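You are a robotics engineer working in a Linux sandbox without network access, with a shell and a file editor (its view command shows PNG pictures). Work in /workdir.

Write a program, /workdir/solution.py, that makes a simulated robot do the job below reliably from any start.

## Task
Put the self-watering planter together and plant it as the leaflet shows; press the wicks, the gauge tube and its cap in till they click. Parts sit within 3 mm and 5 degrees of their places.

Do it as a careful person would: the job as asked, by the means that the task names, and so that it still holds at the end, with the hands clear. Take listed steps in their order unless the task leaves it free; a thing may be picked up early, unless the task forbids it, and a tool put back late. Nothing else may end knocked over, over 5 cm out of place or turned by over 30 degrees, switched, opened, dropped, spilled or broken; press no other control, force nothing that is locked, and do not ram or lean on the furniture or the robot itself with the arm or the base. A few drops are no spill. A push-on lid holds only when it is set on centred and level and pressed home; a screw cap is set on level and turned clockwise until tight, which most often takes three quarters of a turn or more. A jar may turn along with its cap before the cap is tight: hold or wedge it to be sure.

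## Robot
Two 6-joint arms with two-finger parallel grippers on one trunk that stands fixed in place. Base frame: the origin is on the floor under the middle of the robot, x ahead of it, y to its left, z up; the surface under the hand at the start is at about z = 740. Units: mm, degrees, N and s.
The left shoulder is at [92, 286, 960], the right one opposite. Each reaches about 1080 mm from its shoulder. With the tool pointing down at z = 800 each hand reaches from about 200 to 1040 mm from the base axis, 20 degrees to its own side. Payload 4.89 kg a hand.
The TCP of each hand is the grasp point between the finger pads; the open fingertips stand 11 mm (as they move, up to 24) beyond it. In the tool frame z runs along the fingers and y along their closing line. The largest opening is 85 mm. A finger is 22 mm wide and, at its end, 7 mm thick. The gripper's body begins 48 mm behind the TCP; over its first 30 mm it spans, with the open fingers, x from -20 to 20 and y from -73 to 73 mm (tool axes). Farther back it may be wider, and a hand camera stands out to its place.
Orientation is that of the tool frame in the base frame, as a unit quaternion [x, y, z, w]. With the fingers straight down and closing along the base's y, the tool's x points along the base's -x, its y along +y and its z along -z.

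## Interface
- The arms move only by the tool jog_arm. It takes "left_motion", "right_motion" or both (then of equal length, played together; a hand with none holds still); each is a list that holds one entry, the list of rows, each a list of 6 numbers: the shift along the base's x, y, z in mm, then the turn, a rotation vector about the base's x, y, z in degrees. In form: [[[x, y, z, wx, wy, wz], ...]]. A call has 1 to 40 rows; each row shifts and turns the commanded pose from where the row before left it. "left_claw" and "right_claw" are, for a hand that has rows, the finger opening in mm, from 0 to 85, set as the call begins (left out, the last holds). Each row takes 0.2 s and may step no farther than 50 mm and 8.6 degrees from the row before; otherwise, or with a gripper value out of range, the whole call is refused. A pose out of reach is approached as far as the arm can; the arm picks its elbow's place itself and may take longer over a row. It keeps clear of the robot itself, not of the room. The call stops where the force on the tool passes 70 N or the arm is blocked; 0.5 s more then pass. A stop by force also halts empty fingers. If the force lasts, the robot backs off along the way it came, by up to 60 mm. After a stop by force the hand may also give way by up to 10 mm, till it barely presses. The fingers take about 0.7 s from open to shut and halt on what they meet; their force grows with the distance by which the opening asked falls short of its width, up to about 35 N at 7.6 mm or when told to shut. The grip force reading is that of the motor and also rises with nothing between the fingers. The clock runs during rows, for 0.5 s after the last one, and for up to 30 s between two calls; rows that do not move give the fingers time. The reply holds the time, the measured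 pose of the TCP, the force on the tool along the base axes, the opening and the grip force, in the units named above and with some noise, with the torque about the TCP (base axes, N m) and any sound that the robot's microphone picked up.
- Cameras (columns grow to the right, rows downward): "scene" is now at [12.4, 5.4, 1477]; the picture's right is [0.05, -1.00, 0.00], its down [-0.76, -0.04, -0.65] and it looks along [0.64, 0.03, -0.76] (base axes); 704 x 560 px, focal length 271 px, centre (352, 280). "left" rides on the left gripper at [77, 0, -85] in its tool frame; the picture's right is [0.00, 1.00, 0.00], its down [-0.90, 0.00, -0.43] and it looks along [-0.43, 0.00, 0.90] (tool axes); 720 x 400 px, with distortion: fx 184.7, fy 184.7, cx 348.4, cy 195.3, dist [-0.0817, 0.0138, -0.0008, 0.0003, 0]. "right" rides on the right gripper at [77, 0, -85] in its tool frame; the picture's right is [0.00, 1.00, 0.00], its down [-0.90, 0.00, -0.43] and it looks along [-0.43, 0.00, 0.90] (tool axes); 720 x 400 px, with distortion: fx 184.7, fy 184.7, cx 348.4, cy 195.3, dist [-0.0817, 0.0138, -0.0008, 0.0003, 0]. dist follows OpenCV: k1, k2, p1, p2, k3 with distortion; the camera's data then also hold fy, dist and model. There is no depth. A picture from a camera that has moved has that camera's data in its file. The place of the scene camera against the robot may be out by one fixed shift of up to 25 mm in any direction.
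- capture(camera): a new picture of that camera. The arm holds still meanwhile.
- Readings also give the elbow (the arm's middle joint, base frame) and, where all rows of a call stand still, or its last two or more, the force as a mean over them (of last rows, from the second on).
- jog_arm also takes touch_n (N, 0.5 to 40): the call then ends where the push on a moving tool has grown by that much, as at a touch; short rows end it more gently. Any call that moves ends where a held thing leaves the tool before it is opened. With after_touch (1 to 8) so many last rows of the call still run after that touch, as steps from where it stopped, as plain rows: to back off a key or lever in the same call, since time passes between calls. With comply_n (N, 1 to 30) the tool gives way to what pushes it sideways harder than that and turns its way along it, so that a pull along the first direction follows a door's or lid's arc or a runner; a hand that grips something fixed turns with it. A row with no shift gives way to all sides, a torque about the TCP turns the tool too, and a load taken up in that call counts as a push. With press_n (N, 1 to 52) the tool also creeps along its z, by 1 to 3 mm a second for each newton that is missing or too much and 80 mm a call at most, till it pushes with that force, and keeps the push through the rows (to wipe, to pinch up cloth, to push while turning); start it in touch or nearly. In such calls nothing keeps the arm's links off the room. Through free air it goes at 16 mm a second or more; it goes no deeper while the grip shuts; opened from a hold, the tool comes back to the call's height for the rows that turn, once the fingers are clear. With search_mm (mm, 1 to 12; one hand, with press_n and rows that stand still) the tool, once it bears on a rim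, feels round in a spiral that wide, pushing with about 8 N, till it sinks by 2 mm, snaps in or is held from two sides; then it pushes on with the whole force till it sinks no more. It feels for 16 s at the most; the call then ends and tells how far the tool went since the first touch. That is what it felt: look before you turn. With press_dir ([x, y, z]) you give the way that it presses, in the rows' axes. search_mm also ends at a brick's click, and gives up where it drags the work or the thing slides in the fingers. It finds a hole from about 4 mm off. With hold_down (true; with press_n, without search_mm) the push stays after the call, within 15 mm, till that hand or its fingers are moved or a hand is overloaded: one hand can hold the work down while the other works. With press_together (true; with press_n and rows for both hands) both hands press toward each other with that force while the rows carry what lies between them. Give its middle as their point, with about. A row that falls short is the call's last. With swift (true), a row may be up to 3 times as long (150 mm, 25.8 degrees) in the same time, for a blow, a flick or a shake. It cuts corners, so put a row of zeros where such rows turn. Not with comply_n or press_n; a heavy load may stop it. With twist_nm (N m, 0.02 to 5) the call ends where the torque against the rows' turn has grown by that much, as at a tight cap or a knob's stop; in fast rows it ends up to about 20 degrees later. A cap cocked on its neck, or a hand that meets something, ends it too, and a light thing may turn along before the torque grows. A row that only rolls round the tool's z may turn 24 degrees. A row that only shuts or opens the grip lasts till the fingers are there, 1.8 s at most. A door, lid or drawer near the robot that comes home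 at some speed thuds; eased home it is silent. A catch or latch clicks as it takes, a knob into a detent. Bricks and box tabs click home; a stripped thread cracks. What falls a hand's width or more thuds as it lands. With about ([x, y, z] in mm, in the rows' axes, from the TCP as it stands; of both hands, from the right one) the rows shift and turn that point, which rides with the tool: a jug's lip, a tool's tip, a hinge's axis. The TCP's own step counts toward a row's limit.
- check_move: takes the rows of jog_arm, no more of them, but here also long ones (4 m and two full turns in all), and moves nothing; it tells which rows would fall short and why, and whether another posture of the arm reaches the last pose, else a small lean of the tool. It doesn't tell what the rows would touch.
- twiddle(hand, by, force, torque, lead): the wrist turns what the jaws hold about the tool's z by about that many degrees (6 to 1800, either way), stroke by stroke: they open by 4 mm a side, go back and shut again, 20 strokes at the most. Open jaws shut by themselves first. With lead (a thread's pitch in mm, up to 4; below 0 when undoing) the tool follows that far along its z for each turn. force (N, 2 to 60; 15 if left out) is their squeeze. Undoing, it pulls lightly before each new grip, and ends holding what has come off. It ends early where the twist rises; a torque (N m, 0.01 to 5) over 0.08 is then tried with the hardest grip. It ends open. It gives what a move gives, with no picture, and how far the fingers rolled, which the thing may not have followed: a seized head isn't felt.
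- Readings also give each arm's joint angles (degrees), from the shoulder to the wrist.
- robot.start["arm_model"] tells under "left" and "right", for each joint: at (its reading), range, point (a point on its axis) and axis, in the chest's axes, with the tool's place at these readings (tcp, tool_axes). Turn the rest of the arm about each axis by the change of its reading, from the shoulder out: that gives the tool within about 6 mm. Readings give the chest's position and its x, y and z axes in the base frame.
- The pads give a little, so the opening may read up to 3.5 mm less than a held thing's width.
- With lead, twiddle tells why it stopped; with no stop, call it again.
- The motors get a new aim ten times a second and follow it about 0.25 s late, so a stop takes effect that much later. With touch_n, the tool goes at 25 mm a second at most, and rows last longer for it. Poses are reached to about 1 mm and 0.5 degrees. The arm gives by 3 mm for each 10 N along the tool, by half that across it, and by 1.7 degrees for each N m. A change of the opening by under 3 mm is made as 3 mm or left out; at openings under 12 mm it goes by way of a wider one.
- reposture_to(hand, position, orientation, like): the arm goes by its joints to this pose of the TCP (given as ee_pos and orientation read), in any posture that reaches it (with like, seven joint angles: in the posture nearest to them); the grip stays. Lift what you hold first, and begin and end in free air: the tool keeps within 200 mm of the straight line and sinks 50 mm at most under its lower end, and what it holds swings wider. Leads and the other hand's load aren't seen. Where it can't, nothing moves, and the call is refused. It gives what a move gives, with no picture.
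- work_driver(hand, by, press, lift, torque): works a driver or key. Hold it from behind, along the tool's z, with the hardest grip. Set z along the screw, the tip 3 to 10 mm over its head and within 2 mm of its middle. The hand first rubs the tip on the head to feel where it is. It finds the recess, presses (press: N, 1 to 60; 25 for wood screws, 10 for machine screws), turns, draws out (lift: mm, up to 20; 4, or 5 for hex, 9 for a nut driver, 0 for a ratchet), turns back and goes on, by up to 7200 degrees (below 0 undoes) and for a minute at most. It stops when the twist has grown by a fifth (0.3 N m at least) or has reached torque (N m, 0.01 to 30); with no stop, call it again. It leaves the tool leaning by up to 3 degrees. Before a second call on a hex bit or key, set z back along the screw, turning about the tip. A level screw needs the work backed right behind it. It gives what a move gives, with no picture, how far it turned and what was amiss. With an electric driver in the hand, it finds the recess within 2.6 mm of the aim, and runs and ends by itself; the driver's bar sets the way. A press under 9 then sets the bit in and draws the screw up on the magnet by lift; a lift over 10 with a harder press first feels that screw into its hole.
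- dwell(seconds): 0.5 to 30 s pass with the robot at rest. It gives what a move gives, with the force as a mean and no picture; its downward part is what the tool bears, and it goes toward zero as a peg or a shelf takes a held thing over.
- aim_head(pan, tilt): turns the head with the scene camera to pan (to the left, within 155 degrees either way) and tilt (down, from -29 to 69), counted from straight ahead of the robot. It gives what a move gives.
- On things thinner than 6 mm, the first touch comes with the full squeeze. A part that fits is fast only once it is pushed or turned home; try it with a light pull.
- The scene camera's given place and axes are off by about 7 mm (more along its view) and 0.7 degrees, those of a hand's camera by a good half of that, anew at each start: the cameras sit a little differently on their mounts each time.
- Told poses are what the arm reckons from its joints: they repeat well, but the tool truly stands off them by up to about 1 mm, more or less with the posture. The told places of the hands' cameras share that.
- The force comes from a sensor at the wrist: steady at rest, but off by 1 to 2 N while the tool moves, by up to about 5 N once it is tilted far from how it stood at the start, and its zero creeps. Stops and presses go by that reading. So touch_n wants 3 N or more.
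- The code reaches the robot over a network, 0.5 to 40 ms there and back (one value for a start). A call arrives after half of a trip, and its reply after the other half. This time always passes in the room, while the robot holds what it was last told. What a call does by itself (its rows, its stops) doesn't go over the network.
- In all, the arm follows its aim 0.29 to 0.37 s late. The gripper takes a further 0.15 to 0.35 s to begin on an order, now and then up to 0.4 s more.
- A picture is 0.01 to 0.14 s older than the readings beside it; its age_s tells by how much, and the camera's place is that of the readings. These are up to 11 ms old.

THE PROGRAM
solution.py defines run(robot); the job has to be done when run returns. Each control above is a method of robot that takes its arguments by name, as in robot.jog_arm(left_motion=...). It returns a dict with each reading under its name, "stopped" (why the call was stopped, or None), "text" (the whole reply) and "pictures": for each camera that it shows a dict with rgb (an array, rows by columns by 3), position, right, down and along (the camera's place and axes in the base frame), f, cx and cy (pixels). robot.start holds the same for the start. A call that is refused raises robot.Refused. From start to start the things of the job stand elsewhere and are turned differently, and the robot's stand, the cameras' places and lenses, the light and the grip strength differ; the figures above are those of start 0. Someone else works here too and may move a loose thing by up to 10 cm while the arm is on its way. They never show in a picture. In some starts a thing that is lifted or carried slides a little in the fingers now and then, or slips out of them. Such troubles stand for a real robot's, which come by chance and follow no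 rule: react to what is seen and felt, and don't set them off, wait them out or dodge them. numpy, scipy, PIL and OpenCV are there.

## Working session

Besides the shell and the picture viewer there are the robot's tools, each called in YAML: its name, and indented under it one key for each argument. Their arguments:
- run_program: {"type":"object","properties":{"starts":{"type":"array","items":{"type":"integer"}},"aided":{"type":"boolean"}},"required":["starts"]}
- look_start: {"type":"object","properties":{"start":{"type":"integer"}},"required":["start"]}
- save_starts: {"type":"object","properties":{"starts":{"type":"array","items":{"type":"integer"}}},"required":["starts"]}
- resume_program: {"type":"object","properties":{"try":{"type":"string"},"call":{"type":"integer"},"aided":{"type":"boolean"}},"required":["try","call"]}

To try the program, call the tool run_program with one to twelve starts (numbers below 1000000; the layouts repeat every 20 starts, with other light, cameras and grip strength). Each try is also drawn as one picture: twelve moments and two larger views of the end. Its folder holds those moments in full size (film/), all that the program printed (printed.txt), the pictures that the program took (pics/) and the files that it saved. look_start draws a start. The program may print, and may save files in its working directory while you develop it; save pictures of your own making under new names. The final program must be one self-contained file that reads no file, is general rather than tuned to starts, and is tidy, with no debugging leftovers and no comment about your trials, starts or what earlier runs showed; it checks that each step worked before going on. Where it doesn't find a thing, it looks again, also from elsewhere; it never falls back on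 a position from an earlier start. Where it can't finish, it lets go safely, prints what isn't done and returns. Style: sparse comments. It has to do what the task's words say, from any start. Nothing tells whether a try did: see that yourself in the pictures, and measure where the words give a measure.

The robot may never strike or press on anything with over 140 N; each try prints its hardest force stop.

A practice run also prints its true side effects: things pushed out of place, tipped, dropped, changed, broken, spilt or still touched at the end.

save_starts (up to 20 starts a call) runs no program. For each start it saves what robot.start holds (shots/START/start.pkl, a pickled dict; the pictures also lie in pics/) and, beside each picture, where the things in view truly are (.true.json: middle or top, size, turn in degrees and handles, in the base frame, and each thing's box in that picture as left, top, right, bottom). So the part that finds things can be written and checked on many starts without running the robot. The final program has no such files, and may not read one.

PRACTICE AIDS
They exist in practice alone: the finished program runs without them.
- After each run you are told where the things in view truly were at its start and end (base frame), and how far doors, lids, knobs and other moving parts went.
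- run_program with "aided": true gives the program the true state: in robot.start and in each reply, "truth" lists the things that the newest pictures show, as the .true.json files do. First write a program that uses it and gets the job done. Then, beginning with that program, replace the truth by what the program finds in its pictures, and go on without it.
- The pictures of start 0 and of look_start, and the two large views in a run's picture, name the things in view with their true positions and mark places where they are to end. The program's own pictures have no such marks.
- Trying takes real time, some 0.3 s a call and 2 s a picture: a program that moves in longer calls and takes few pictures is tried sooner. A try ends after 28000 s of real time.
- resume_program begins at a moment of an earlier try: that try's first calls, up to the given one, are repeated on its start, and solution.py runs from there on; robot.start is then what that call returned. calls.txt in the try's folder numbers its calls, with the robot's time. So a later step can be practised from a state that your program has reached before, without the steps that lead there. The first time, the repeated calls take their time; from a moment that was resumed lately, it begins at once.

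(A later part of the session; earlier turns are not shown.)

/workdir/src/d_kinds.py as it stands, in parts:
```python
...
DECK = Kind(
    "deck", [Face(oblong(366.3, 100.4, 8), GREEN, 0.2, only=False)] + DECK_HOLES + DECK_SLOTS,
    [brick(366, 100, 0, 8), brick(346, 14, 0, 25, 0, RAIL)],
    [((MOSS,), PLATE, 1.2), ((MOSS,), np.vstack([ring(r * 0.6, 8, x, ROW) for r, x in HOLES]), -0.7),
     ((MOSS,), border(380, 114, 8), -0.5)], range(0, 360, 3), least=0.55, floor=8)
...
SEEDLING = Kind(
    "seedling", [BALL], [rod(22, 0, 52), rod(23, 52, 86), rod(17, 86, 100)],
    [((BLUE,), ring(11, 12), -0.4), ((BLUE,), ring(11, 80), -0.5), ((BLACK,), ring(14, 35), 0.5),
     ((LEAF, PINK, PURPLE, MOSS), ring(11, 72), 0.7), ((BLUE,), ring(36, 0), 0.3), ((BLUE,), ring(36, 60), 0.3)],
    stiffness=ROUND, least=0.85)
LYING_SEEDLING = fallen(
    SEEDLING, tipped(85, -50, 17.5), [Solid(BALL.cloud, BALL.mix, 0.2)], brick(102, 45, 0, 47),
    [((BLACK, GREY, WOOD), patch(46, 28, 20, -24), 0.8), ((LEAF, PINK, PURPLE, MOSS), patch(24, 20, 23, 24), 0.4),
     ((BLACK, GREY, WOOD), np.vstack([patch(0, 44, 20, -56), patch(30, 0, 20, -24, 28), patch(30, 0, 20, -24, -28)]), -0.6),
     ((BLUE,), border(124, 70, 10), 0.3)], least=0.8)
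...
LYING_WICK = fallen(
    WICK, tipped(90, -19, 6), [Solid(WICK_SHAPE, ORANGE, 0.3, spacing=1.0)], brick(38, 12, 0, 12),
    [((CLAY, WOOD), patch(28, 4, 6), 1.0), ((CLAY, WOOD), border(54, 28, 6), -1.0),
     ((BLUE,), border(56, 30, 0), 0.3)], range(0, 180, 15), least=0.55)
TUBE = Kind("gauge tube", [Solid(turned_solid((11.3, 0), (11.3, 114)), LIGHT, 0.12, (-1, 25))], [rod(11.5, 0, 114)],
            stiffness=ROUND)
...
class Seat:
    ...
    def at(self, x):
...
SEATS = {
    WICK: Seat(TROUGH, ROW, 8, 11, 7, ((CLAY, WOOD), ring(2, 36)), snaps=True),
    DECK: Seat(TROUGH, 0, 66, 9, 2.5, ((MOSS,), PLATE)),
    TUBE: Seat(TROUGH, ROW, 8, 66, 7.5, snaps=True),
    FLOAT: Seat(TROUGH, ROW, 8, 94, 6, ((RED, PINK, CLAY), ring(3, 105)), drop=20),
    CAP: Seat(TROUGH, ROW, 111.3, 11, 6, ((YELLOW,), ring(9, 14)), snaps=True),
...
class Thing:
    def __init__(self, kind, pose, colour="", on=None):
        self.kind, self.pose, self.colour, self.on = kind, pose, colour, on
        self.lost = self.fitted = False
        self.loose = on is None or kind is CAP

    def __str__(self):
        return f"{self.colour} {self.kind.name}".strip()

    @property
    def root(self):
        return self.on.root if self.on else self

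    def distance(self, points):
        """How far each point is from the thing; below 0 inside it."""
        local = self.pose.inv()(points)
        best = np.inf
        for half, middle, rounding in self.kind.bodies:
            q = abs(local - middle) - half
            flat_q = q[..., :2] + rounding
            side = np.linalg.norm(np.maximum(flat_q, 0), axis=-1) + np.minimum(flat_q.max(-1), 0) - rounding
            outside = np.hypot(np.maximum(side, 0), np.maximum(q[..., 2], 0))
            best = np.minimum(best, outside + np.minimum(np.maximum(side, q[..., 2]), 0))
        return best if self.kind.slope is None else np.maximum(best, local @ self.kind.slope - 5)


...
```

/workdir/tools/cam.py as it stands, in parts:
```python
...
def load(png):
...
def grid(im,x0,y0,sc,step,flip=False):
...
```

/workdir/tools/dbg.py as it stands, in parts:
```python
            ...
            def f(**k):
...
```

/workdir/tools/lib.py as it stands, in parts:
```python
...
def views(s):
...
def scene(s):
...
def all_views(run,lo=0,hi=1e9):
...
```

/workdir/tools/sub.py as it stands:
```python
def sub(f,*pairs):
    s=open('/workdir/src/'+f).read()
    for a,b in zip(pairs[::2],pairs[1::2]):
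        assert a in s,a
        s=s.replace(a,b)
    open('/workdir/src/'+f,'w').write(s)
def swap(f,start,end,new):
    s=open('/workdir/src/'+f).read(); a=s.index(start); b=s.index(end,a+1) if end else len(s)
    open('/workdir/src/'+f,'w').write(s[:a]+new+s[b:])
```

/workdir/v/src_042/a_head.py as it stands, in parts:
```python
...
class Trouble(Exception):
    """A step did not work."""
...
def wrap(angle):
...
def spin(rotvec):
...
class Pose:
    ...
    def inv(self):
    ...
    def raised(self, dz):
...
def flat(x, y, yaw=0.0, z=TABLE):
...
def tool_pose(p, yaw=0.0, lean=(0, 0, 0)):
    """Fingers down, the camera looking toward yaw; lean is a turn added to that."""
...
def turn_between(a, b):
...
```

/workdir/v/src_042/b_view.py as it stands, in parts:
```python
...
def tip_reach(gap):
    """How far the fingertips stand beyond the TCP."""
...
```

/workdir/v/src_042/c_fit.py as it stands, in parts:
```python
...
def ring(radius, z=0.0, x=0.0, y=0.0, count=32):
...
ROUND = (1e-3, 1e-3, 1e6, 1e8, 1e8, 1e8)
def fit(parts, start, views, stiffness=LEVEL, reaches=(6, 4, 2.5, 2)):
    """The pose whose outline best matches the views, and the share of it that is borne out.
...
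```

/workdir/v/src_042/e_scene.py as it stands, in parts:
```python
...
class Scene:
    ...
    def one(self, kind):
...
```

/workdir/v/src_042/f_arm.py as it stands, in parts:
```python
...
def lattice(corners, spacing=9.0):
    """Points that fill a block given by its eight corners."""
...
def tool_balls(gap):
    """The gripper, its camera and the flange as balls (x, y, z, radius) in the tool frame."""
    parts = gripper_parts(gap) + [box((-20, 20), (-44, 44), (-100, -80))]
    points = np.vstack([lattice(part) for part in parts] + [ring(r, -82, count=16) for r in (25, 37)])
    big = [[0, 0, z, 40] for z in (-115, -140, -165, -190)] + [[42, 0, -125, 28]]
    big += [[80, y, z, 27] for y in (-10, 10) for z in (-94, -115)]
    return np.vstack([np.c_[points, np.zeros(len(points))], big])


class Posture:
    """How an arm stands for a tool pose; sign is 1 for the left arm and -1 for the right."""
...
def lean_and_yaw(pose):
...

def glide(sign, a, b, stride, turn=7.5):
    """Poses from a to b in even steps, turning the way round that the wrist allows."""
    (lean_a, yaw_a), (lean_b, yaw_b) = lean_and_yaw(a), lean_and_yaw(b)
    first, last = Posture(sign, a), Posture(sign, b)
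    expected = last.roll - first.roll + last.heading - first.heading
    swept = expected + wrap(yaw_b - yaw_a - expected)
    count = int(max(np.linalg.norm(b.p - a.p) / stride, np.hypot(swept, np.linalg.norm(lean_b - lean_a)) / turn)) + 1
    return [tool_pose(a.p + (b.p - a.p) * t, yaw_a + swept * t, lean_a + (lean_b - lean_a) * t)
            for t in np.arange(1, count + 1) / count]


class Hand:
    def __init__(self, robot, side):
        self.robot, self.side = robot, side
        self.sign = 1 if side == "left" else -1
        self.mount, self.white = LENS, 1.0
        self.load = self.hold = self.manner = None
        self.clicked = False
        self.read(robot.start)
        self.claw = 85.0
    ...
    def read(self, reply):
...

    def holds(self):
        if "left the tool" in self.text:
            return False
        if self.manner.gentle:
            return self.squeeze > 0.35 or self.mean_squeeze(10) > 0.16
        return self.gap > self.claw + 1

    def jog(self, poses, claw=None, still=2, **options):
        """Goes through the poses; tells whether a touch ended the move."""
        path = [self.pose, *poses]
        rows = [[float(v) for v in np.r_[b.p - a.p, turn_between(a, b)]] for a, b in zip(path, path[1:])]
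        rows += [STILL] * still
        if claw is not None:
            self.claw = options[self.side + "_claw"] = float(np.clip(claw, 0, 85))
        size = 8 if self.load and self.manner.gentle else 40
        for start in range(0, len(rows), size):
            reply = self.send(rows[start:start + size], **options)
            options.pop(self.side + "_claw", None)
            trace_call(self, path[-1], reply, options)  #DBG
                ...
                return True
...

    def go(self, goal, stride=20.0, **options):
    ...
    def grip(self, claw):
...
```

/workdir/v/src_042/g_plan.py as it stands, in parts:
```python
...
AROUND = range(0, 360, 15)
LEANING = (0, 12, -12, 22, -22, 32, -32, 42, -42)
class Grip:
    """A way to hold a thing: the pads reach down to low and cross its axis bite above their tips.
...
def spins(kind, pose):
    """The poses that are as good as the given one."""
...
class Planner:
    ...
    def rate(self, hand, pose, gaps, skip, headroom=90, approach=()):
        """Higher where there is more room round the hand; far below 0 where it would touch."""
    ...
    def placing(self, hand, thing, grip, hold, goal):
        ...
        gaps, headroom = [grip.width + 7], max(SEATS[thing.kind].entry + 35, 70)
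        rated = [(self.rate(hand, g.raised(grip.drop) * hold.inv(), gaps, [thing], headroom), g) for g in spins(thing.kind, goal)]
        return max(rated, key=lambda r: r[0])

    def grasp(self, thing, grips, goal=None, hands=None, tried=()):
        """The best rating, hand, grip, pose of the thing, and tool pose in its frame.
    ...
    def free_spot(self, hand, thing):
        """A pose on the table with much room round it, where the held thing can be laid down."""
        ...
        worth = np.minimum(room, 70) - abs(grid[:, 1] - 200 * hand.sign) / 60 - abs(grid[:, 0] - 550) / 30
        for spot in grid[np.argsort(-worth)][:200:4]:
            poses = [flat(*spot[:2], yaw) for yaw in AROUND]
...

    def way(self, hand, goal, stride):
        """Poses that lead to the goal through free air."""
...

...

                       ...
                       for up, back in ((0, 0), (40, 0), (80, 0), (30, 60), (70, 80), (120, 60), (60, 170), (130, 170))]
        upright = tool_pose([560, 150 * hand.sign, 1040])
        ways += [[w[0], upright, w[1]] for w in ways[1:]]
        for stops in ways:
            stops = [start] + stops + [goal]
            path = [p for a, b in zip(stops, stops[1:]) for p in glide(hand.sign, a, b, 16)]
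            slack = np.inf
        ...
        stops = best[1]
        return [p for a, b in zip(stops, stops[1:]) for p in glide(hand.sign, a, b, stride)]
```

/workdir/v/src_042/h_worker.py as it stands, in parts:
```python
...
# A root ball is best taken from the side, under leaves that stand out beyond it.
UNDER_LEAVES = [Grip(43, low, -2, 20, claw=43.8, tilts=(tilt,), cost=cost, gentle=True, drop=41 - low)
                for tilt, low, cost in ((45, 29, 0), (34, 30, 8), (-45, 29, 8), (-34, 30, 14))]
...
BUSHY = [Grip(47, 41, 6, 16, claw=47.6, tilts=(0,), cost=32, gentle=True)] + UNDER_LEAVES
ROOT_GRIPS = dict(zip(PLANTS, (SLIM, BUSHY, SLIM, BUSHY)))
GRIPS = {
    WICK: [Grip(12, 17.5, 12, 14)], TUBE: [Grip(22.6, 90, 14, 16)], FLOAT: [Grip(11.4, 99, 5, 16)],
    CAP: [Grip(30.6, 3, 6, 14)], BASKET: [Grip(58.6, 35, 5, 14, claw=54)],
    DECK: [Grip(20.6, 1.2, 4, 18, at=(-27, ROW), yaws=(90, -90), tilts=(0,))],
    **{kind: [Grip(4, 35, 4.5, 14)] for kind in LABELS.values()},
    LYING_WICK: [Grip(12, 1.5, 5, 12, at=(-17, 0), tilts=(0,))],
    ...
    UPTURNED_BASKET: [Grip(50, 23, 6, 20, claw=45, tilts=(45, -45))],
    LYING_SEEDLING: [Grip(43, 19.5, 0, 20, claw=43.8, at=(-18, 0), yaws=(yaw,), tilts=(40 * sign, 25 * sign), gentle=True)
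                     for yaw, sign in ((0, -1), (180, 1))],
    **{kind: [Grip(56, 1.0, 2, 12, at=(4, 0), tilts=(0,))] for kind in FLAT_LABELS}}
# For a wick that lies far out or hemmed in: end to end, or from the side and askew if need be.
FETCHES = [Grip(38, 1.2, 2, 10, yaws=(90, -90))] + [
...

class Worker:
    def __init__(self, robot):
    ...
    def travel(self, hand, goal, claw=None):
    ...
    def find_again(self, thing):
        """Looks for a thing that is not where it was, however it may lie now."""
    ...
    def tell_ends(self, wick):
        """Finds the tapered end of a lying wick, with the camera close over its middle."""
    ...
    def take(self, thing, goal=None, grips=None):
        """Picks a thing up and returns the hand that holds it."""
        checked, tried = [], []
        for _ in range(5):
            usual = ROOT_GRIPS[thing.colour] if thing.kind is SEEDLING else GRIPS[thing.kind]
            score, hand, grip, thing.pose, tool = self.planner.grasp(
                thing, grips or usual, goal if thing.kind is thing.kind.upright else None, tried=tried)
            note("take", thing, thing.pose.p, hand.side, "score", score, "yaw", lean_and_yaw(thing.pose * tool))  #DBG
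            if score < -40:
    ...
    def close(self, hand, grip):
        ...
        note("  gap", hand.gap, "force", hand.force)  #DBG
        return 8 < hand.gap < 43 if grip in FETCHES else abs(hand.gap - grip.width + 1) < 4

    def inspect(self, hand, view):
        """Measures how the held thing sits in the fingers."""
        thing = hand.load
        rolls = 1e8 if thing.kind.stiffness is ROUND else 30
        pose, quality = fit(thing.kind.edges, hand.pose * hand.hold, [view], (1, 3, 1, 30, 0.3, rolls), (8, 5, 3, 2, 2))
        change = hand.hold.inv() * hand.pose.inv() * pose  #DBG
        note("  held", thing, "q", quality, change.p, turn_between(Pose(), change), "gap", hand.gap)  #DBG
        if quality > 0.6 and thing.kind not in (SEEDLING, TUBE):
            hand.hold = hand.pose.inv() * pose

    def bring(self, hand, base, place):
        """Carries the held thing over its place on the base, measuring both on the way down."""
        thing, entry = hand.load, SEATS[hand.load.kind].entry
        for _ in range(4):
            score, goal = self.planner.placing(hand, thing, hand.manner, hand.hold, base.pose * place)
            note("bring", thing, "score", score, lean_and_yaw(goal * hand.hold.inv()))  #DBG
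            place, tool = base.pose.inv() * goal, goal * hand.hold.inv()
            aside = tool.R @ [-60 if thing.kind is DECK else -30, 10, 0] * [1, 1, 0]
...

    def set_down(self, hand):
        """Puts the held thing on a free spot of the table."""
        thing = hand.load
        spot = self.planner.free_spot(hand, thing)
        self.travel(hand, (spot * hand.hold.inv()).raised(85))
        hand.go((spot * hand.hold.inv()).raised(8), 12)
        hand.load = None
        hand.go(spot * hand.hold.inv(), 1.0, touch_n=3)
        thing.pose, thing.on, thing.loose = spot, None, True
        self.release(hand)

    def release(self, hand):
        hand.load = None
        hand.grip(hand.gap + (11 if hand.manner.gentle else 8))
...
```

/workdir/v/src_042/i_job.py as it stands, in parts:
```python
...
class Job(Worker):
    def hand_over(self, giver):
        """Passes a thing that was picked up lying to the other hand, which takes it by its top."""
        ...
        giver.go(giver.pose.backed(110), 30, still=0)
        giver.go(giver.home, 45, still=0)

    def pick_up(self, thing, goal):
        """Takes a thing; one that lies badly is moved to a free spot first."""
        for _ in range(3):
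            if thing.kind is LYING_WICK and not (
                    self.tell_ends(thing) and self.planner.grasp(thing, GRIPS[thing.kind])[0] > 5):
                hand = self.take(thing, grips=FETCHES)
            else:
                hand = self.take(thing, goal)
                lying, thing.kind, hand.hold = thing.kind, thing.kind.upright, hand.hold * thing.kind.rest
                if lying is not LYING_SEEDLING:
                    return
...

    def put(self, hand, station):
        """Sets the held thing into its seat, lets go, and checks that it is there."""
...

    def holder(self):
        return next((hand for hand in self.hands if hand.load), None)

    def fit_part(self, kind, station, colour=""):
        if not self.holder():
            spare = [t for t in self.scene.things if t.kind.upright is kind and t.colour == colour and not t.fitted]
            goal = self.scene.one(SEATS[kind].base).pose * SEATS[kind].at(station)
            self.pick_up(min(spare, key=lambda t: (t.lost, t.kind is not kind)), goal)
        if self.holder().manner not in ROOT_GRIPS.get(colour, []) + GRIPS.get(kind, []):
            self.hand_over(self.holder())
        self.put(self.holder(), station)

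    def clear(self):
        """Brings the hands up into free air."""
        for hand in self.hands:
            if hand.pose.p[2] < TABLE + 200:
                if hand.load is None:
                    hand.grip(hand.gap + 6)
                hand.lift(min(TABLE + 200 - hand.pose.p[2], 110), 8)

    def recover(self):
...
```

View /workdir/v/a.png

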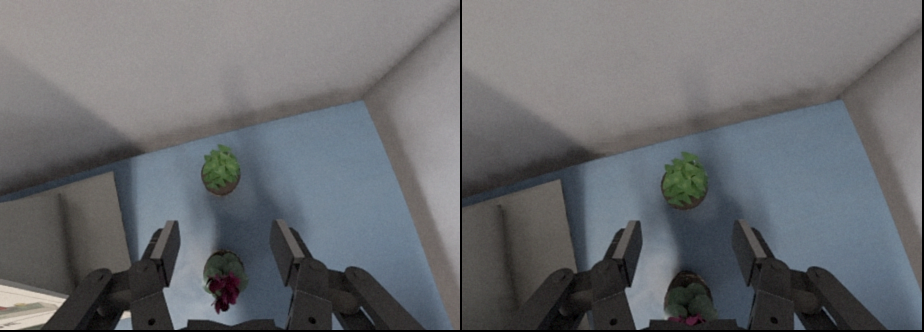

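```bash
cd /workdir; export OMP_NUM_THREADS=1; cat > /tmp/e.py <<'E'
exec(open('/workdir/tools/sub.py').read())
# level carry
swap('f_arm.py','def glide(','class Hand:','''def glide(sign, a, b, stride, level=False):
    """Poses from a to b in even steps, turning the way round that the wrist allows.
    With level, the lean turns along, so that what is held stays upright."""
    (lean_a, yaw_a), (lean_b, yaw_b) = lean_and_yaw(a), lean_and_yaw(b)
    first, last = Posture(sign, a), Posture(sign, b)
    expected = last.roll - first.roll + last.heading - first.heading
    swept = expected + wrap(yaw_b - yaw_a - expected)
    change = spin([0, 0, -swept * level]) @ lean_b - lean_a
    count = int(max(np.linalg.norm(b.p - a.p) / stride, np.hypot(swept, np.linalg.norm(change)) / 7.5)) + 1
    return [tool_pose(a.p + (b.p - a.p) * t, yaw_a + swept * t, spin([0, 0, swept * t * level]) @ (lean_a + change * t))
            for t in np.arange(1, count + 1) / count]


''')
sub('f_arm.py','[ring(r, -82, count=16) for r in (25, 37)])','[ring(25, -82, count=16)] + [ring(38, z) for z in (-80, -90, -100)])',
 '''    points = np.vstack([lattice(part) for part in parts] + ''','''    points = np.vstack([lattice(part) for part in parts]
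                       + ''',
 '''    def holds(self):''','''    @property
    def gentle(self):
        return self.load is not None and self.manner.gentle

    def holds(self):''','size = 8 if self.load and self.manner.gentle else 40','size = 8 if self.gentle else 40','        if self.manner.gentle:\n','        if self.gentle:\n')
sub('g_plan.py','''        upright = tool_pose([560, 150 * hand.sign, 1040])
        ways += [[w[0], upright, w[1]] for w in ways[1:]]
''','''        middle = Pose([560, 150 * hand.sign, 1040], start.R if hand.gentle else tool_pose([0, 0, 0]).R)
        ways += [[w[0], middle, w[1]] for w in ways[1:]]
''','glide(hand.sign, a, b, 16)','glide(hand.sign, a, b, 16, hand.gentle)','glide(hand.sign, a, b, stride)','glide(hand.sign, a, b, stride, hand.gentle)',
'''        rated = [(self.rate(hand, g.raised(grip.drop) * hold.inv(), gaps, [thing], headroom), g) for g in spins(thing.kind, goal)]
        return max(rated, key=lambda r: r[0])''','''        return max(((self.rate(hand, g.raised(grip.drop) * hold.inv(), gaps, [thing], headroom), g)
                    for g in spins(thing.kind, goal)), key=lambda r: r[0])''')
swap('g_plan.py','        for spot in grid[np.argsort','    def way(','''        best = (0, None)
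        for spot in grid[np.argsort(-worth)][:400:4]:
            for pose in (flat(*spot[:2], yaw) for yaw in AROUND):
                score = self.rate(hand, pose.raised(6) * hand.hold.inv(), [hand.gap + 12], [thing])
                best = max(best, (score, pose), key=lambda r: r[0])
            if best[0] > 9:
                break
        if best[1] is None:
            raise Trouble("no free spot on the table")
        return best[1]

''')
swap('h_worker.py','UNDER_LEAVES = [','ROOT_GRIPS =','''UNDER_LEAVES = [Grip(43, low, 3, 20, claw=43.8, tilts=(tilt,), cost=cost, gentle=True, drop=41 - low)
                for tilt, low, cost in ((45, 25.5, 0), (34, 26, 8), (-45, 25.5, 8), (-34, 26, 14))]
SLIM = [Grip(43, 41, 6, 20, claw=43.8, tilts=(0,), gentle=True),
        Grip(43, 37, 6, 20, claw=43.8, tilts=(14, -14, 24, -24), cost=2, gentle=True, drop=4)] + UNDER_LEAVES
BUSHY = [Grip(47, 41, 6, 16, claw=47.6, tilts=(0,), cost=32, gentle=True)] + UNDER_LEAVES
''')
swap('h_worker.py','    LYING_SEEDLING: [Grip','    **{kind: [Grip(56','''    LYING_SEEDLING: [Grip(43, 15, 2, 20, claw=43.8, at=(-17, 0), yaws=(yaw,), tilts=(40 * way, 25 * way), gentle=True)
                     for yaw, way in ((0, -1), (180, 1))],
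''')
swap('h_worker.py','# For a wick that lies far','class Worker','''# Grips that only serve to move what lies far out or hemmed in to a free spot.
FETCHES = {
    LYING_WICK: [Grip(38, 1.2, 2, 10, yaws=(90, -90))] + [
        Grip(width, 1.2, 2, 10, at=(x, 0), yaws=(way * askew, way * askew + 180), cost=askew / 7 + abs(x) / 8)
        for askew, width in ((0, 12), (15, 22), (30, 30), (45, 35), (75, 40)) for way in {1, -np.sign(askew) or 1}
        for x in ((0, 14, -14) if askew < 20 else (0,))],
    LYING_SEEDLING: [Grip(43, 10, 6, 14, claw=43.8, at=(-18, 0), tilts=LEANING[:5], gentle=True)]}


''')
sub('h_worker.py','if grip in FETCHES else','if grip in FETCHES[LYING_WICK] else',
'for way in {1, -np.sign(askew) or 1}\n        for x in','for way in (1, -1)\n        for x in')
swap('h_worker.py','    def inspect(','    def bring(','''    def inspect(self, hand, view):
        """Measures how the held thing sits in the fingers; it may have turned about their closing line."""
        thing = hand.load
        firm = np.array([1, 3, 1, 30, 0.3, 1e8 if thing.kind.stiffness is ROUND else 30])
        if abs(hand.hold.R[1, 0]) > 0.7:
            firm = firm[[1, 0, 2, 4, 3, 5]]
        holds = [hand.hold]
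        if thing.kind is DECK:
            holds += [Pose([0, 0, out], spin([0, turn, 0])) * hand.hold for out in (0, 3) for turn in range(-15, 16, 3)]
        fits = [fit(thing.kind.edges, hand.pose * hold, [view], firm, (8, 5, 3, 2, 2)) for hold in holds]
        pose, quality = fits[0] if fits[0][1] > 0.6 else max(fits, key=lambda f: f[1])
        change = hand.hold.inv() * hand.pose.inv() * pose  #DBG
        note("  held", thing, "q", quality, change.p, turn_between(Pose(), change), "gap", hand.gap)  #DBG
        if quality > 0.6 and thing.kind not in (SEEDLING, TUBE):
            hand.hold = hand.pose.inv() * pose

''')
swap('h_worker.py','    def set_down(','    def release(','''    def set_down(self, hand):
        """Puts the held thing on a free spot of the table; the deck goes back to where it was."""
        thing = hand.load
        spot = thing.pose if thing.kind is DECK else self.planner.free_spot(hand, thing)
        tool = spot * hand.hold.inv()
        self.travel(hand, tool.raised(85))
        if not hand.go(tool.raised(10), 5, touch_n=6):
            hand.load = None
            hand.go(tool, 1.0, touch_n=3)
        thing.pose, thing.on, thing.loose = spot, None, True
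        self.release(hand)

''')
swap('i_job.py','    def pick_up(','    def put(','''    def pick_up(self, thing, goal):
        """Takes a thing; from then on it counts as upright, unless it lies so that it can only be fetched."""
        handy = thing.kind is not LYING_WICK or self.tell_ends(thing)
        if thing.kind in FETCHES and not (handy and self.planner.grasp(thing, GRIPS[thing.kind])[0] > 2):
            return self.take(thing, grips=FETCHES[thing.kind])
        hand = self.take(thing, goal)
        thing.kind, hand.hold = thing.kind.upright, hand.hold * thing.kind.rest
        return hand

''')
swap('i_job.py','    def holder(','    def clear(','''    def fit_part(self, kind, station, colour=""):
        for _ in range(4):
            hand = next((hand for hand in self.hands if hand.load), None)
            if hand is None:
                spare = [t for t in self.scene.things if t.kind.upright is kind and t.colour == colour and not t.fitted]
                goal = self.scene.one(SEATS[kind].base).pose * SEATS[kind].at(station)
                hand = self.pick_up(min(spare, key=lambda t: (t.lost, t.kind is not kind)), goal)
            thing = hand.load
            if hand.manner in usual_grips(kind, colour):
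                return self.put(hand, station)
            if thing.kind is kind and kind is not SEEDLING:
                return self.put(self.hand_over(hand), station)
            self.set_down(hand)
            self.find_again(thing)
        raise Trouble(f"could not get hold of the {thing}")

''')
sub('i_job.py','        giver.go(giver.home, 45, still=0)\n','        giver.go(giver.home, 45, still=0)\n        return taker\n')
sub('h_worker.py','class Worker:','''def usual_grips(kind, colour):
    return ROOT_GRIPS[colour] if kind is SEEDLING else GRIPS[kind]


class Worker:''','''            usual = ROOT_GRIPS[thing.colour] if thing.kind is SEEDLING else GRIPS[thing.kind]
            score, hand, grip, thing.pose, tool = self.planner.grasp(
                thing, grips or usual, goal if thing.kind is thing.kind.upright else None, tried=tried)
''','''            ways = grips if grips and thing.kind is kind else usual_grips(thing.kind, thing.colour)
            score, hand, grip, thing.pose, tool = self.planner.grasp(
                thing, ways, goal if thing.kind is thing.kind.upright else None, tried=tried)
''','        checked, tried = [], []\n','        checked, tried, kind = [], [], thing.kind\n')
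E
python /tmp/e.py; cat > /tmp/t3.py <<'E'
exec(open('/workdir/tools/lib.py').read())
tip=tip_reach(43)
def show(n,T): print(n,T([[x,0,z] for z in(tip,tip-38) for x in(-11,11)])[:,[0,2]].round(1).tolist())
for g in UNDER_LEAVES[:2]+SLIM[1:2]:
    for t in g.tilts[::2]: show(t,g.tool(0,t))
for g in GRIPS[LYING_SEEDLING][:1]+FETCHES[LYING_SEEDLING]:
  for t in g.tilts[:3]: show(('lying',t),LYING_SEEDLING.rest.inv()*g.tool(0,t))
class H: pass
J=Job(FakeRobot); h=J.hands[0]
def note(*a): print('   ',*[np.round(x,2) if not isinstance(x,(str,Thing)) else x for x in a])
for run,lo,hi in(('043_start19',220,296),('043_start18',200,235),('043_start12',200,250)):
  for v in all_views(run,lo,hi):
    if v.name=='deck':
        h.pose=v.tool; h.hold=v.tool.inv()*v.held; h.load=Thing(DECK,v.held); t=time.time(); J.inspect(h,v)
        q=[q for q in v.truth if 'deck' in q['name']][0]; P=h.pose*h.hold
        print(v.n,'err',q['centre']-P([0,0,12.5]),'tilt',q['tilt'],round(P.tilt,1),'t',round(time.time()-t,1))
E
python /tmp/t3.py
```

```text
45 [[5.7, 41.1], [-9.9, 25.5], [-21.2, 67.9], [-36.8, 52.4]]
34 [[6.1, 38.3], [-12.1, 26.0], [-15.2, 69.8], [-33.4, 57.5]]
14 [[9.9, 42.3], [-11.5, 37.0], [0.7, 79.2], [-20.7, 73.9]]
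24 [[8.8, 45.9], [-11.3, 37.0], [-6.6, 80.7], [-26.7, 71.7]]
('lying', -40) [[6.4, 44.3], [-9.2, 28.8], [-20.5, 71.2], [-36.0, 55.7]]
('lying', -25) [[6.5, 45.5], [-4.5, 26.5], [-26.4, 64.5], [-37.4, 45.5]]
('lying', 0) [[11.2, 42.2], [9.3, 20.3], [-26.6, 45.5], [-28.6, 23.6]]
('lying', 12) [[6.6, 41.6], [9.3, 19.8], [-31.1, 37.0], [-28.5, 15.2]]
('lying', -12) [[11.3, 42.6], [4.8, 21.6], [-25.1, 53.8], [-31.5, 32.7]]
      held deck q 0.4 [-0.34  1.29 -4.95] [ 6.78  0.22 -0.26] gap 85.2
222 err [-0.16  0.66 -4.58] tilt 6 0.3 t 0.4
      held deck q 0.41 [-0.16  0.06 -3.35] [ 5.28  0.1  -0.28] gap 85.2
224 err [-1.17  0.64 -4.69] tilt 6 0.0 t 0.4
      held deck q 0.52 [-1.49  0.56 -4.08] [ 5.86  0.95 -0.13] gap 85.2
226 err [-0.59  0.82 -5.17] tilt 6 0.1 t 0.4
      held deck q 0.54 [ 0.07  1.1  -4.06] [5.78 0.37 0.02] gap 85.2
290 err [-0.95  0.12 -4.65] tilt 5 0.1 t 0.4
      held deck q 0.54 [ 0.09  0.81 -4.01] [ 5.37  0.34 -0.02] gap 85.2
292 err [-0.88  0.71 -4.09] tilt 5 0.0 t 0.4
      held deck q 0.54 [ 0.12  1.04 -4.11] [5.67 0.48 0.02] gap 85.2
294 err [-0.28  0.31 -4.59] tilt 5 0.0 t 0.4
      held deck q 0.64 [-0.21  0.05  0.46] [-0.24 -0.13 -0.07] gap 85.2
221 err [-0.66  0.51  0.26] tilt 1 0.2 t 0.4
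      held deck q 0.58 [-0.1   0.05 -1.17] [ 2.27  0.24 -0.07] gap 85.2
223 err [-0.77 -0.11 -0.64] tilt 2 0.2 t 0.4
      held deck q 0.62 [-0.1  -0.09 -1.04] [ 2.08  0.21 -0.07] gap 85.2
225 err [-0.58  0.75  0.4 ] tilt 2 2.1 t 0.4
      held deck q 0.65 [-0.12  0.22 -0.27] [ 0.1  -0.04 -0.02] gap 85.2
229 err [-0.18 -0.41  0.25] tilt 0 0.2 t 0.4
      held deck q 0.61 [-0.1   0.1  -0.08] [ 0.14 -0.   -0.  ] gap 85.2
231 err [-0.06 -0.26  0.18] tilt 0 0.2 t 0.4
      held deck q 0.6 [-0.07  0.   -0.05] [ 0.09 -0.01 -0.04] gap 85.2
233 err [-0.24 -0.56 -0.31] tilt 0 0.3 t 0.4
```

```bash
cd /workdir; export OMP_NUM_THREADS=1; cat > /tmp/e.py <<'E'
exec(open('/workdir/tools/sub.py').read())
sub('h_worker.py','''        holds = [hand.hold]
        if thing.kind is DECK:
            holds += [Pose([0, 0, out], spin([0, turn, 0])) * hand.hold for out in (0, 3) for turn in range(-15, 16, 3)]
        fits = [fit(thing.kind.edges, hand.pose * hold, [view], firm, (8, 5, 3, 2, 2)) for hold in holds]
        pose, quality = fits[0] if fits[0][1] > 0.6 else max(fits, key=lambda f: f[1])
''','''        slides = [Pose()]
        if thing.kind is DECK:
            slides += [Pose([0, 0, out], spin([0, turn, 0])) for out in (0, 3) for turn in range(-15, 16, 3)]
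        pose, quality = max((fit(thing.kind.edges, hand.pose * slide * hand.hold, [view], firm, (8, 5, 3, 2, 2))
                             for slide in slides), key=lambda f: f[1])
''','        if quality > 0.6 and thing.kind not in (SEEDLING, TUBE):','        if quality > (0.35 if thing.kind is DECK else 0.6) and thing.kind not in (SEEDLING, TUBE):')
E
python /tmp/e.py; python tools/build.py from=043_start8/wick_4; python tools/build.py from=043_start12/pink_seedling;  python tools/build.py from=043_start18/green_seedling; python tools/build.py from=043_start19/deck
```

```text
call 188
call 461
call 386
call 211
```

```bash
cd /workdir; python tools/build.py from=043_start18/green_seedling
```

```text
call 386
```

resume_program:
  try: "043_start18"
  call: 386
  aided: true

```text
start 18: the program ran to its end; ended at 1391 s after 388 calls; force stops 0; side effects: none; picture: runs/044_start18/film.png
truly, at the start (base frame, mm): stoneware trough middle [512.0, -113.0, 777.0], turned -5.0 degrees; planter deck middle [783.0, -49.0, 752.0], turned -90.0 degrees; gauge float middle [775.0, 295.0, 799.0], turned 180.0 degrees; mesh basket middle [663.0, 147.0, 762.0], turned -4.0 degrees; green shamrock seedling middle [1002.0, -381.0, 790.0], turned 65.0 degrees; green plant label middle [676.0, -394.0, 769.0], turned -101.0 degrees; mesh basket middle [477.0, 331.0, 762.0], turned -14.0 degrees; pink cyclamen seedling middle [901.0, -356.0, 792.0], turned -173.0 degrees; pink plant label middle [719.0, -403.0, 769.0], turned -101.0 degrees; mesh basket middle [987.0, 246.0, 762.0], turned 19.0 degrees; purple shamrock seedling middle [586.0, -242.0, 790.0], turned -114.0 degrees; purple plant label middle [735.0, -324.0, 769.0], turned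 -101.0 degrees; mesh basket middle [576.0, 334.0, 762.0], turned 178.0 degrees; white cyclamen seedling middle [578.0, -363.0, 792.0], turned -152.0 degrees; white plant label middle [692.0, -316.0, 769.0], turned -101.0 degrees; clay wick middle [825.0, 370.0, 764.0], turned 180.0 degrees
truly, at the end (base frame, mm): stoneware trough middle [512.0, -113.0, 777.0], turned -5.0 degrees; planter deck middle [512.0, -113.0, 818.0], turned -5.0 degrees; gauge float middle [663.0, -115.0, 802.0], turned 150.0 degrees; mesh basket middle [376.0, -88.0, 805.0], turned -63.0 degrees; green shamrock seedling middle [375.0, -88.0, 837.0], turned 94.0 degrees; green plant label middle [371.0, -140.0, 839.0], turned -5.0 degrees; mesh basket middle [449.0, -95.0, 805.0], turned 30.0 degrees; pink cyclamen seedling middle [448.0, -96.0, 839.0], turned -37.0 degrees; pink plant label middle [444.0, -148.0, 839.0], turned -5.0 degrees; mesh basket middle [598.0, -109.0, 805.0], turned 109.0 degrees; purple shamrock seedling middle [525.0, -101.0, 837.0], turned -54.0 degrees; purple plant label middle [519.0, -154.0, 839.0], turned -6.0 degrees; mesh basket middle [524.0, -102.0, 805.0], turned 43.0 degrees; white cyclamen seedling middle [599.0, -109.0, 839.0], turned -36.0 degrees; white plant label middle [593.0, -160.0, 839.0], turned -5.0 degrees; clay wick middle [523.0, -102.0, 767.0], turned 74.0 degrees
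```

```bash
cd /workdir; N=30 python tools/odd.py 044; python tools/build.py from=043_start12/pink_seedling
```

```text
# 044_start18 calls 774 snap  
   [green seedling] 412 cradle 42.80 42.90 0.74
   449 T held green seedling [-1.9 0.7 -0.3] tilt 1 yaw 64.49
   [pink seedling] 505 take pink seedling [901.8 -359.1 740] right score -0.78 yaw [-31.8 -31.8 0] -45.00
   536 cradle 42.05 42.10 0.86
   [purple seedling] 574 too wide 43.55 44.10
   576 take purple seedling [585.5 -241.8 740] right score 11.73 yaw [0 0 0] -45.00
   609 cradle 42.30 42.50 1.24
   [white seedling] 630 take white seedling [579.3 -363.4 740] right score -0.78 yaw [-22.5 -39 0] -30.00
   665 cradle 41.55 42.10 0.94
   696 badge 0.59
   [green label] 715 T off pink seedling [450.1 -96.3 838.7] [-2.3 2.7 -0.7] tilt 0
   [purple label] 744 T held purple label [-0.1 0.3 -3.2] tilt 0 yaw -0.13
   746 T held purple label [0.1 0.5 -3.6] tilt 0 yaw 0.31
call 461
```

resume_program:
  try: "043_start12"
  call: 461
  aided: true

```text
start 12: the program ran to its end; ended at 1290 s after 250 calls; force stops 0; side effects: none; picture: runs/045_start12/film.png
truly, at the start (base frame, mm): stoneware trough middle [461.0, 96.0, 777.0], turned -27.0 degrees; planter deck middle [737.0, 35.0, 752.0], turned -91.0 degrees; gauge float middle [725.0, 345.0, 799.0], turned 180.0 degrees; mesh basket middle [550.0, 282.0, 762.0], turned 180.0 degrees; green shamrock seedling middle [934.0, -280.0, 790.0], turned 82.0 degrees; green plant label middle [728.0, -330.0, 769.0], turned -90.0 degrees; mesh basket middle [562.0, 363.0, 762.0], turned 173.0 degrees; pink cyclamen seedling middle [510.0, -179.0, 792.0], turned -7.0 degrees; pink plant label middle [772.0, -330.0, 769.0], turned -90.0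 degrees; mesh basket middle [461.0, 345.0, 762.0], turned -23.0 degrees; purple shamrock seedling middle [401.0, -230.0, 790.0], turned 151.0 degrees; purple plant label middle [772.0, -250.0, 769.0], turned -90.0 degrees; mesh basket middle [655.0, 362.0, 762.0], turned -179.0 degrees; white cyclamen seedling middle [566.0, -256.0, 792.0], turned -24.0 degrees; white plant label middle [728.0, -250.0, 769.0], turned -90.0 degrees; clay wick middle [775.0, 420.0, 764.0], turned 180.0 degrees
truly, at the end (base frame, mm): stoneware trough middle [461.0, 96.0, 777.0], turned -27.0 degrees; planter deck middle [460.0, 96.0, 818.0], turned -27.0 degrees; gauge float middle [599.0, 38.0, 802.0], turned 143.0 degrees; mesh basket middle [541.0, 67.0, 805.0], turned 105.0 degrees; green shamrock seedling middle [343.0, 170.0, 837.0], turned 141.0 degrees; green plant label middle [319.0, 123.0, 839.0], turned -27.0 degrees; mesh basket middle [475.0, 101.0, 805.0], turned -123.0 degrees; pink cyclamen seedling middle [411.0, 139.0, 839.0], turned 95.0 degrees; pink plant label middle [384.0, 90.0, 839.0], turned -27.0 degrees; mesh basket middle [344.0, 170.0, 805.0], turned -8.0 degrees; purple shamrock seedling middle [474.0, 100.0, 837.0], turned 151.0 degrees; purple plant label middle [450.0, 56.0, 839.0], turned -27.0 degrees; mesh basket middle [410.0, 136.0, 805.0], turned 82.0 degrees; white cyclamen seedling middle [540.0, 67.0, 839.0], turned 65.0 degrees; white plant label middle [516.0, 21.0, 839.0], turned -27.0 degrees; clay wick middle [410.0, 136.0, 767.0], turned 61.0 degrees
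```

```bash
cd /workdir; N=30 python tools/odd.py 045
```

```text
# 045_start12 calls 711 snap  
   [pink seedling] 461 take pink seedling [509.3 -178 740] right score -0.16 yaw [-31.8 -31.8 0] -45.00
   498 cradle 41.80 42.00 1.48
   [purple seedling] 553 cradle 42.05 42.30 1.22
   [white seedling] 574 take white seedling [565.1 -254.8 740] right score -0.25 yaw [-11.6 -43.5 0] -15.00
   613 cradle 41.55 42.00 1.04
   [purple label] 681 T held purple label [0.1 0.5 -5.4] tilt 0 yaw 0.37
   683 T held purple label [0.1 -0.4 -5.3] tilt 0 yaw 0.50
```

```bash
cd /workdir; export OMP_NUM_THREADS=1; cat > tools/acc.py <<'E'
"""acc.py RUNPREFIX..: true offsets of placed parts from their places (last truth seen)"""
import sys,glob,pickle,numpy as np
OFF={'green':(0,0),'pink':(1,-1),'purple':(0,1.4),'white':(.7,-.7)}
def R(a): a=np.radians(a); return np.array([[np.cos(a),-np.sin(a)],[np.sin(a),np.cos(a)]])
for pre in sys.argv[1:]:
  for d in sorted(glob.glob(f'/workdir/runs/{pre}*')):
    V=pickle.load(open(d+'/views.pkl','rb')); last={}; B={}
    for v in V:
        T=v.get('truth') or []
        if isinstance(T,dict): T=T['things']
        for q in T: last[q['name']]=q
        if 'stoneware trough' in last:
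            tr=last['stoneware trough']; loc=lambda c:R(-tr['yaw'])@(np.array(c[:2])-tr['centre'][:2])
            for q in T:
                if 'basket' in q['name'] and abs(q['centre'][2]-805)<3: p=loc(q['centre']); i=int(round((p[0]+138)/74)); B[i]=p-[-138+74*i,12]
    s=''
    for i,c in enumerate(OFF):
        q=[q for n,q in last.items() if n.startswith(c) and 'seedling' in n]
        if q and abs(q[0]['centre'][2]-838)<6:
            q=q[0]; e=loc(np.array(q['centre'][:2])-R(q['yaw'])@OFF[c])-[-138+74*i,12]; b=B.get(i,np.zeros(2))
            s+=f" | {c[:2]} {np.hypot(*e):.1f} inb {np.hypot(*(e-b)):.1f} b {np.hypot(*b):.1f} t{q['tilt']}"
    print(d[-11:],s)
E
python tools/acc.py 035 041 042 044 045; python - <<'E'
import pickle
V=pickle.load(open('/workdir/runs/045_start12/views.pkl','rb')); T=V[-1]['truth']; T=T['things'] if isinstance(T,dict) else T
print([q for q in T if 'pink cyc' in q['name']])
E
```

```text
035_start10  | gr 0.8 inb 1.0 b 1.6 t0 | pi 0.6 inb 0.3 b 0.6 t0 | pu 2.0 inb 2.0 b 1.2 t0 | wh 1.2 inb 2.1 b 1.2 t0
035_start11  | gr 1.4 inb 0.0 b 1.4 t0 | pi 2.0 inb 1.0 b 1.4 t0 | pu 1.0 inb 2.2 b 1.4 t0 | wh 1.3 inb 1.3 b 0.0 t0
035_start14  | gr 1.1 inb 1.0 b 1.9 t0 | pi 1.6 inb 1.0 b 1.8 t0 | pu 0.7 inb 1.2 b 1.7 t0 | wh 2.1 inb 2.2 b 0.5 t0
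035_start15  | gr 2.1 inb 2.0 b 2.0 t0 | pi 1.5 inb 1.0 b 0.8 t0 | pu 1.3 inb 1.4 b 0.8 t0 | wh 3.2 inb 2.4 b 0.8 t0
035_start16 
035_start17  | gr 0.5 inb 0.0 b 0.5 t0 | pi 1.5 inb 1.1 b 0.7 t0 | pu 0.8 inb 1.4 b 0.6 t0
041_start11  | gr 1.4 inb 0.0 b 1.4 t0 | pi 2.0 inb 1.0 b 1.4 t0 | pu 1.1 inb 0.9 b 1.4 t0 | wh 1.3 inb 1.1 b 1.0 t0
042_start17  | gr 0.5 inb 0.0 b 0.5 t0 | pi 1.5 inb 1.1 b 0.7 t0 | pu 0.8 inb 1.4 b 0.6 t0 | wh 1.8 inb 1.4 b 1.0 t0
044_start18  | gr 1.2 inb 1.0 b 1.1 t0 | pi 1.7 inb 1.3 b 0.5 t0 | pu 0.9 inb 0.2 b 1.0 t0 | wh 2.1 inb 1.3 b 1.4 t0
045_start12  | gr 0.8 inb 1.0 b 0.8 t0 | pi 2.3 inb 1.9 b 0.6 t0 | pu 1.1 inb 0.4 b 1.2 t0 | wh 2.9 inb 2.0 b 1.6 t0
[{'name': 'pink cyclamen seedling', 'centre': [411.0, 139.0, 839.0], 'size': [47.0, 45.0, 104.0], 'yaw': 95.0, 'tilt': 0, 'foot_top_z': [787.0, 891.0]}]
```

```bash
cd /workdir; export OMP_NUM_THREADS=1; cat > /tmp/t6.py <<'E'
import sys,glob,pickle,numpy as np
OFF={'green':(0,0),'pink':(1,-1),'purple':(0,1.4),'white':(.7,-.7)}
def R(a): a=np.radians(a); return np.array([[np.cos(a),-np.sin(a)],[np.sin(a),np.cos(a)]])
np.set_printoptions(precision=1,suppress=True)
def tr_of(v):
    T=v.get('truth') or []
    return T['things'] if isinstance(T,dict) else T
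for pre in sys.argv[1:]:
  for d in sorted(glob.glob(f'/workdir/runs/{pre}*')):
    V=pickle.load(open(d+'/views.pkl','rb'))
    for i,c in enumerate(OFF):
        if c in('green','purple'): continue
        H=[k for k,v in enumerate(V) if v['hold'] and v['hold'][0]==c+' seedling']
        if not H or H[-1]+1>=len(V): continue
        v=V[H[-1]]; p,Rt=v['pose']; hold=p+Rt@v['hold'][1]
        q0=[q for q in tr_of(v) if q['name'].startswith(c) and 'seedling' in q['name']]; q1=[q for q in tr_of(V[H[-1]+1]) if q['name'].startswith(c) and 'seedling' in q['name']]
        if not(q0 and q1) or abs(q1[0]['centre'][2]-839)>3: continue
        ax=lambda q:np.array(q['centre'][:2])-R(q['yaw'])@OFF[c]
        goal=[t for t in V[H[-1]+1]['things'] if t[0]=='SEEDLING' and t[3]==c][0][1][:2]
        f=Rt[:2,2]/np.linalg.norm(Rt[:2,2]); F=np.array([f,[-f[1],f[0]]])
        print(d[-11:],c,'lean',round(np.degrees(np.arccos(-Rt[2,2]))),'held',F@(ax(q0[0])-hold[:2]),'tilt',q0[0]['tilt'],'final',F@(ax(q1[0])-goal),'dyaw',round((q1[0]['yaw']-q0[0]['yaw']+180)%360-180))
E
python /tmp/t6.py 035 041 042 044 045
```

```text
035_start10 pink lean 32 held [ 0.4 -1.1] tilt 2 final [-1.1 -0.9] dyaw 1
035_start10 white lean 33 held [0.4 0.3] tilt 0 final [0.  1.7] dyaw -3
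035_start11 pink lean 32 held [-2.1  2.2] tilt 0 final [ 0.3 -0.6] dyaw -3
035_start11 white lean 32 held [-15.2   1. ] tilt 1 final [1.8 0.4] dyaw -29
035_start14 pink lean 32 held [1.1 0.1] tilt 1 final [-2.6  0.4] dyaw 0
035_start14 white lean 32 held [0.5 0.7] tilt 0 final [ 2.2 -1.3] dyaw 0
035_start15 pink lean 32 held [-0.1  0.7] tilt 0 final [-1.1  0.7] dyaw 0
035_start15 white lean 32 held [0.7 0.2] tilt 0 final [0.9 3.2] dyaw 2
035_start17 pink lean 32 held [-1.1  0.8] tilt 0 final [ 2.1 -0.2] dyaw 0
041_start11 white lean 45 held [-1.   0.4] tilt 0 final [-0.1  1.6] dyaw 0
042_start17 white lean 45 held [-0.7 -0.8] tilt 1 final [ 0.5 -0.9] dyaw -1
044_start18 pink lean 45 held [-0.5  1.1] tilt 0 final [1.9 1.9] dyaw 2
044_start18 white lean 45 held [-1.1  0.6] tilt 0 final [ 2.3 -0.8] dyaw -3
045_start12 pink lean 45 held [-1.8 -0.7] tilt 1 final [ 1.9 -0.3] dyaw -18
045_start12 white lean 45 held [-0.8  0.4] tilt 0 final [-1.1  0.5] dyaw -1
```

```bash
cd /workdir
python tools/build.py from=043_start19/deck
```

```text
call 211
```

resume_program:
  try: "043_start19"
  call: 211
  aided: true

```text
start 19: the program ran to its end; ended at 1290 s after 519 calls; force stops 0; side effects: none; picture: runs/046_start19/film.png
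truly, at the start (base frame, mm): stoneware trough middle [576.0, -40.0, 777.0], turned -174.0 degrees; planter deck middle [837.0, 70.0, 752.0], turned -90.0 degrees; gauge float middle [825.0, 395.0, 799.0], turned 180.0 degrees; mesh basket middle [693.0, 251.0, 762.0], turned -162.0 degrees; green shamrock seedling middle [737.0, -161.0, 790.0], turned 120.0 degrees; green plant label middle [841.0, -281.0, 769.0], turned -96.0 degrees; mesh basket middle [672.0, 132.0, 762.0], turned 74.0 degrees; pink cyclamen seedling middle [523.0, -192.0, 792.0], turned 125.0 degrees; pink plant label middle [885.0, -286.0, 769.0], turned -96.0 degrees; mesh basket middle [451.0, 239.0, 762.0], turned 148.0 degrees; purple shamrock seedling middle [1025.0, -262.0, 790.0], turned -93.0 degrees; purple plant label middle [893.0, -206.0, 769.0], turned -96.0 degrees; mesh basket middle [972.0, 367.0, 762.0], turned 120.0 degrees; white cyclamen seedling middle [490.0, -287.0, 792.0], turned 27.0 degrees; white plant label middle [849.0, -202.0, 769.0], turned -96.0 degrees; clay wick middle [875.0, 470.0, 764.0], turned 180.0 degrees
truly, at the end (base frame, mm): stoneware trough middle [576.0, -40.0, 777.0], turned -174.0 degrees; planter deck middle [576.0, -41.0, 818.0], turned -174.0 degrees; gauge float middle [428.0, -67.0, 802.0], turned 123.0 degrees; mesh basket middle [567.0, -54.0, 805.0], turned 153.0 degrees; green shamrock seedling middle [714.0, -39.0, 837.0], turned 120.0 degrees; green plant label middle [709.0, 12.0, 839.0], turned -174.0 degrees; mesh basket middle [641.0, -47.0, 805.0], turned 42.0 degrees; pink cyclamen seedling middle [642.0, -49.0, 839.0], turned -10.0 degrees; pink plant label middle [636.0, 5.0, 839.0], turned -175.0 degrees; mesh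 basket middle [492.0, -62.0, 805.0], turned 103.0 degrees; purple shamrock seedling middle [567.0, -55.0, 837.0], turned -63.0 degrees; purple plant label middle [562.0, -2.0, 839.0], turned -175.0 degrees; mesh basket middle [715.0, -39.0, 805.0], turned 60.0 degrees; white cyclamen seedling middle [491.0, -61.0, 839.0], turned 162.0 degrees; white plant label middle [488.0, -9.0, 839.0], turned -174.0 degrees; clay wick middle [494.0, -61.0, 767.0], turned 81.0 degrees
```

```bash
cd /workdir; N=30 python tools/odd.py 046; python tools/build.py from=043_start8/wick_4
```

```text
# 046_start19 calls 730 snap 20 20 
   [deck] 222 T held deck [0.2 1.5 -4.5] tilt 6 yaw 0.43
   232 lower [-0.2 -0.6 9.3] 0.22 [0.1 -0.5 -2.2]
   235 lower [-0.2 -1 9.5] -0.28 [-0.1 -0.1 -2.1]
   241 lower [-0.6 -1.2 9.6] 0.02 [-0.2 0.2 -1.6]
   [green seedling] 433 cradle 41.80 42.00 1.50
   [pink seedling] 455 take pink seedling [522.8 -193.2 740] right score 0.02 yaw [22.5 39 0] 150.00
   484 cradle 42.30 42.30 0.46
   [purple seedling] 552 cradle 42.55 42.80 0.70
   [white seedling] 595 take white seedling [488.4 -286.7 740] right score -0.73 yaw [-31.8 -31.8 0] -45.00
   630 cradle 42.05 42.30 1.16
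   [purple label] 700 T held purple label [-0.1 -0.1 -4.3] tilt 0 yaw -0.35
   702 T held purple label [0.3 -0.9 -3.9] tilt 0 yaw -0.35
call 188
```

resume_program:
  try: "043_start8"
  call: 188
  aided: true

```text
start 8: the program ran to its end; ended at 1304 s after 554 calls; force stops 0; side effects: none; picture: runs/047_start8/film.png
truly, at the start (base frame, mm): stoneware trough middle [702.0, 22.0, 777.0], turned -92.0 degrees; planter deck middle [835.0, 11.0, 752.0], turned -89.0 degrees; gauge float middle [820.0, 354.0, 799.0], turned 173.0 degrees; mesh basket middle [496.0, 293.0, 762.0], turned -128.0 degrees; green shamrock seedling middle [971.0, -243.0, 790.0], turned -157.0 degrees; green plant label middle [842.0, -327.0, 769.0], turned -92.0 degrees; mesh basket middle [495.0, 87.0, 762.0], turned -97.0 degrees; pink cyclamen seedling middle [583.0, -187.0, 792.0], turned -94.0 degrees; pink plant label middle [886.0, -329.0, 769.0], turned -92.0 degrees; mesh basket middle [710.0, 267.0, 762.0], turned 177.0 degrees; purple shamrock seedling middle [651.0, -299.0, 790.0], turned -80.0 degrees; purple plant label middle [889.0, -249.0, 769.0], turned -92.0 degrees; mesh basket middle [705.0, 355.0, 762.0], turned 93.0 degrees; white cyclamen seedling middle [751.0, -362.0, 792.0], turned -14.0 degrees; white plant label middle [845.0, -247.0, 769.0], turned -92.0 degrees; clay wick middle [878.0, 423.0, 764.0], turned 173.0 degrees
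truly, at the end (base frame, mm): stoneware trough middle [702.0, 22.0, 777.0], turned -92.0 degrees; planter deck middle [702.0, 22.0, 818.0], turned -92.0 degrees; gauge float middle [708.0, -128.0, 802.0], turned 140.0 degrees; mesh basket middle [716.0, 84.0, 805.0], turned -172.0 degrees; green shamrock seedling middle [719.0, 160.0, 837.0], turned -172.0 degrees; green plant label middle [842.0, -327.0, 769.0], turned -92.0 degrees; mesh basket middle [714.0, 10.0, 805.0], turned -112.0 degrees; pink cyclamen seedling middle [715.0, 83.0, 839.0], turned -62.0 degrees; pink plant label middle [886.0, -329.0, 769.0], turned -92.0 degrees; mesh basket middle [710.0, -63.0, 805.0], turned 88.0 degrees; purple shamrock seedling middle [714.0, 12.0, 837.0], turned -35.0 degrees; purple plant label middle [889.0, -249.0, 769.0], turned -92.0 degrees; mesh basket middle [719.0, 160.0, 805.0], turned 78.0 degrees; white cyclamen seedling middle [711.0, -65.0, 839.0], turned -16.0 degrees; white plant label middle [845.0, -247.0, 769.0], turned -92.0 degrees; clay wick middle [713.0, 11.0, 767.0], turned 9.0 degrees
Trouble: the white seedling is not in its place.
Trouble: the white seedling is not to be found.
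Not done: white seedling, green label, pink label, purple label, white label
```

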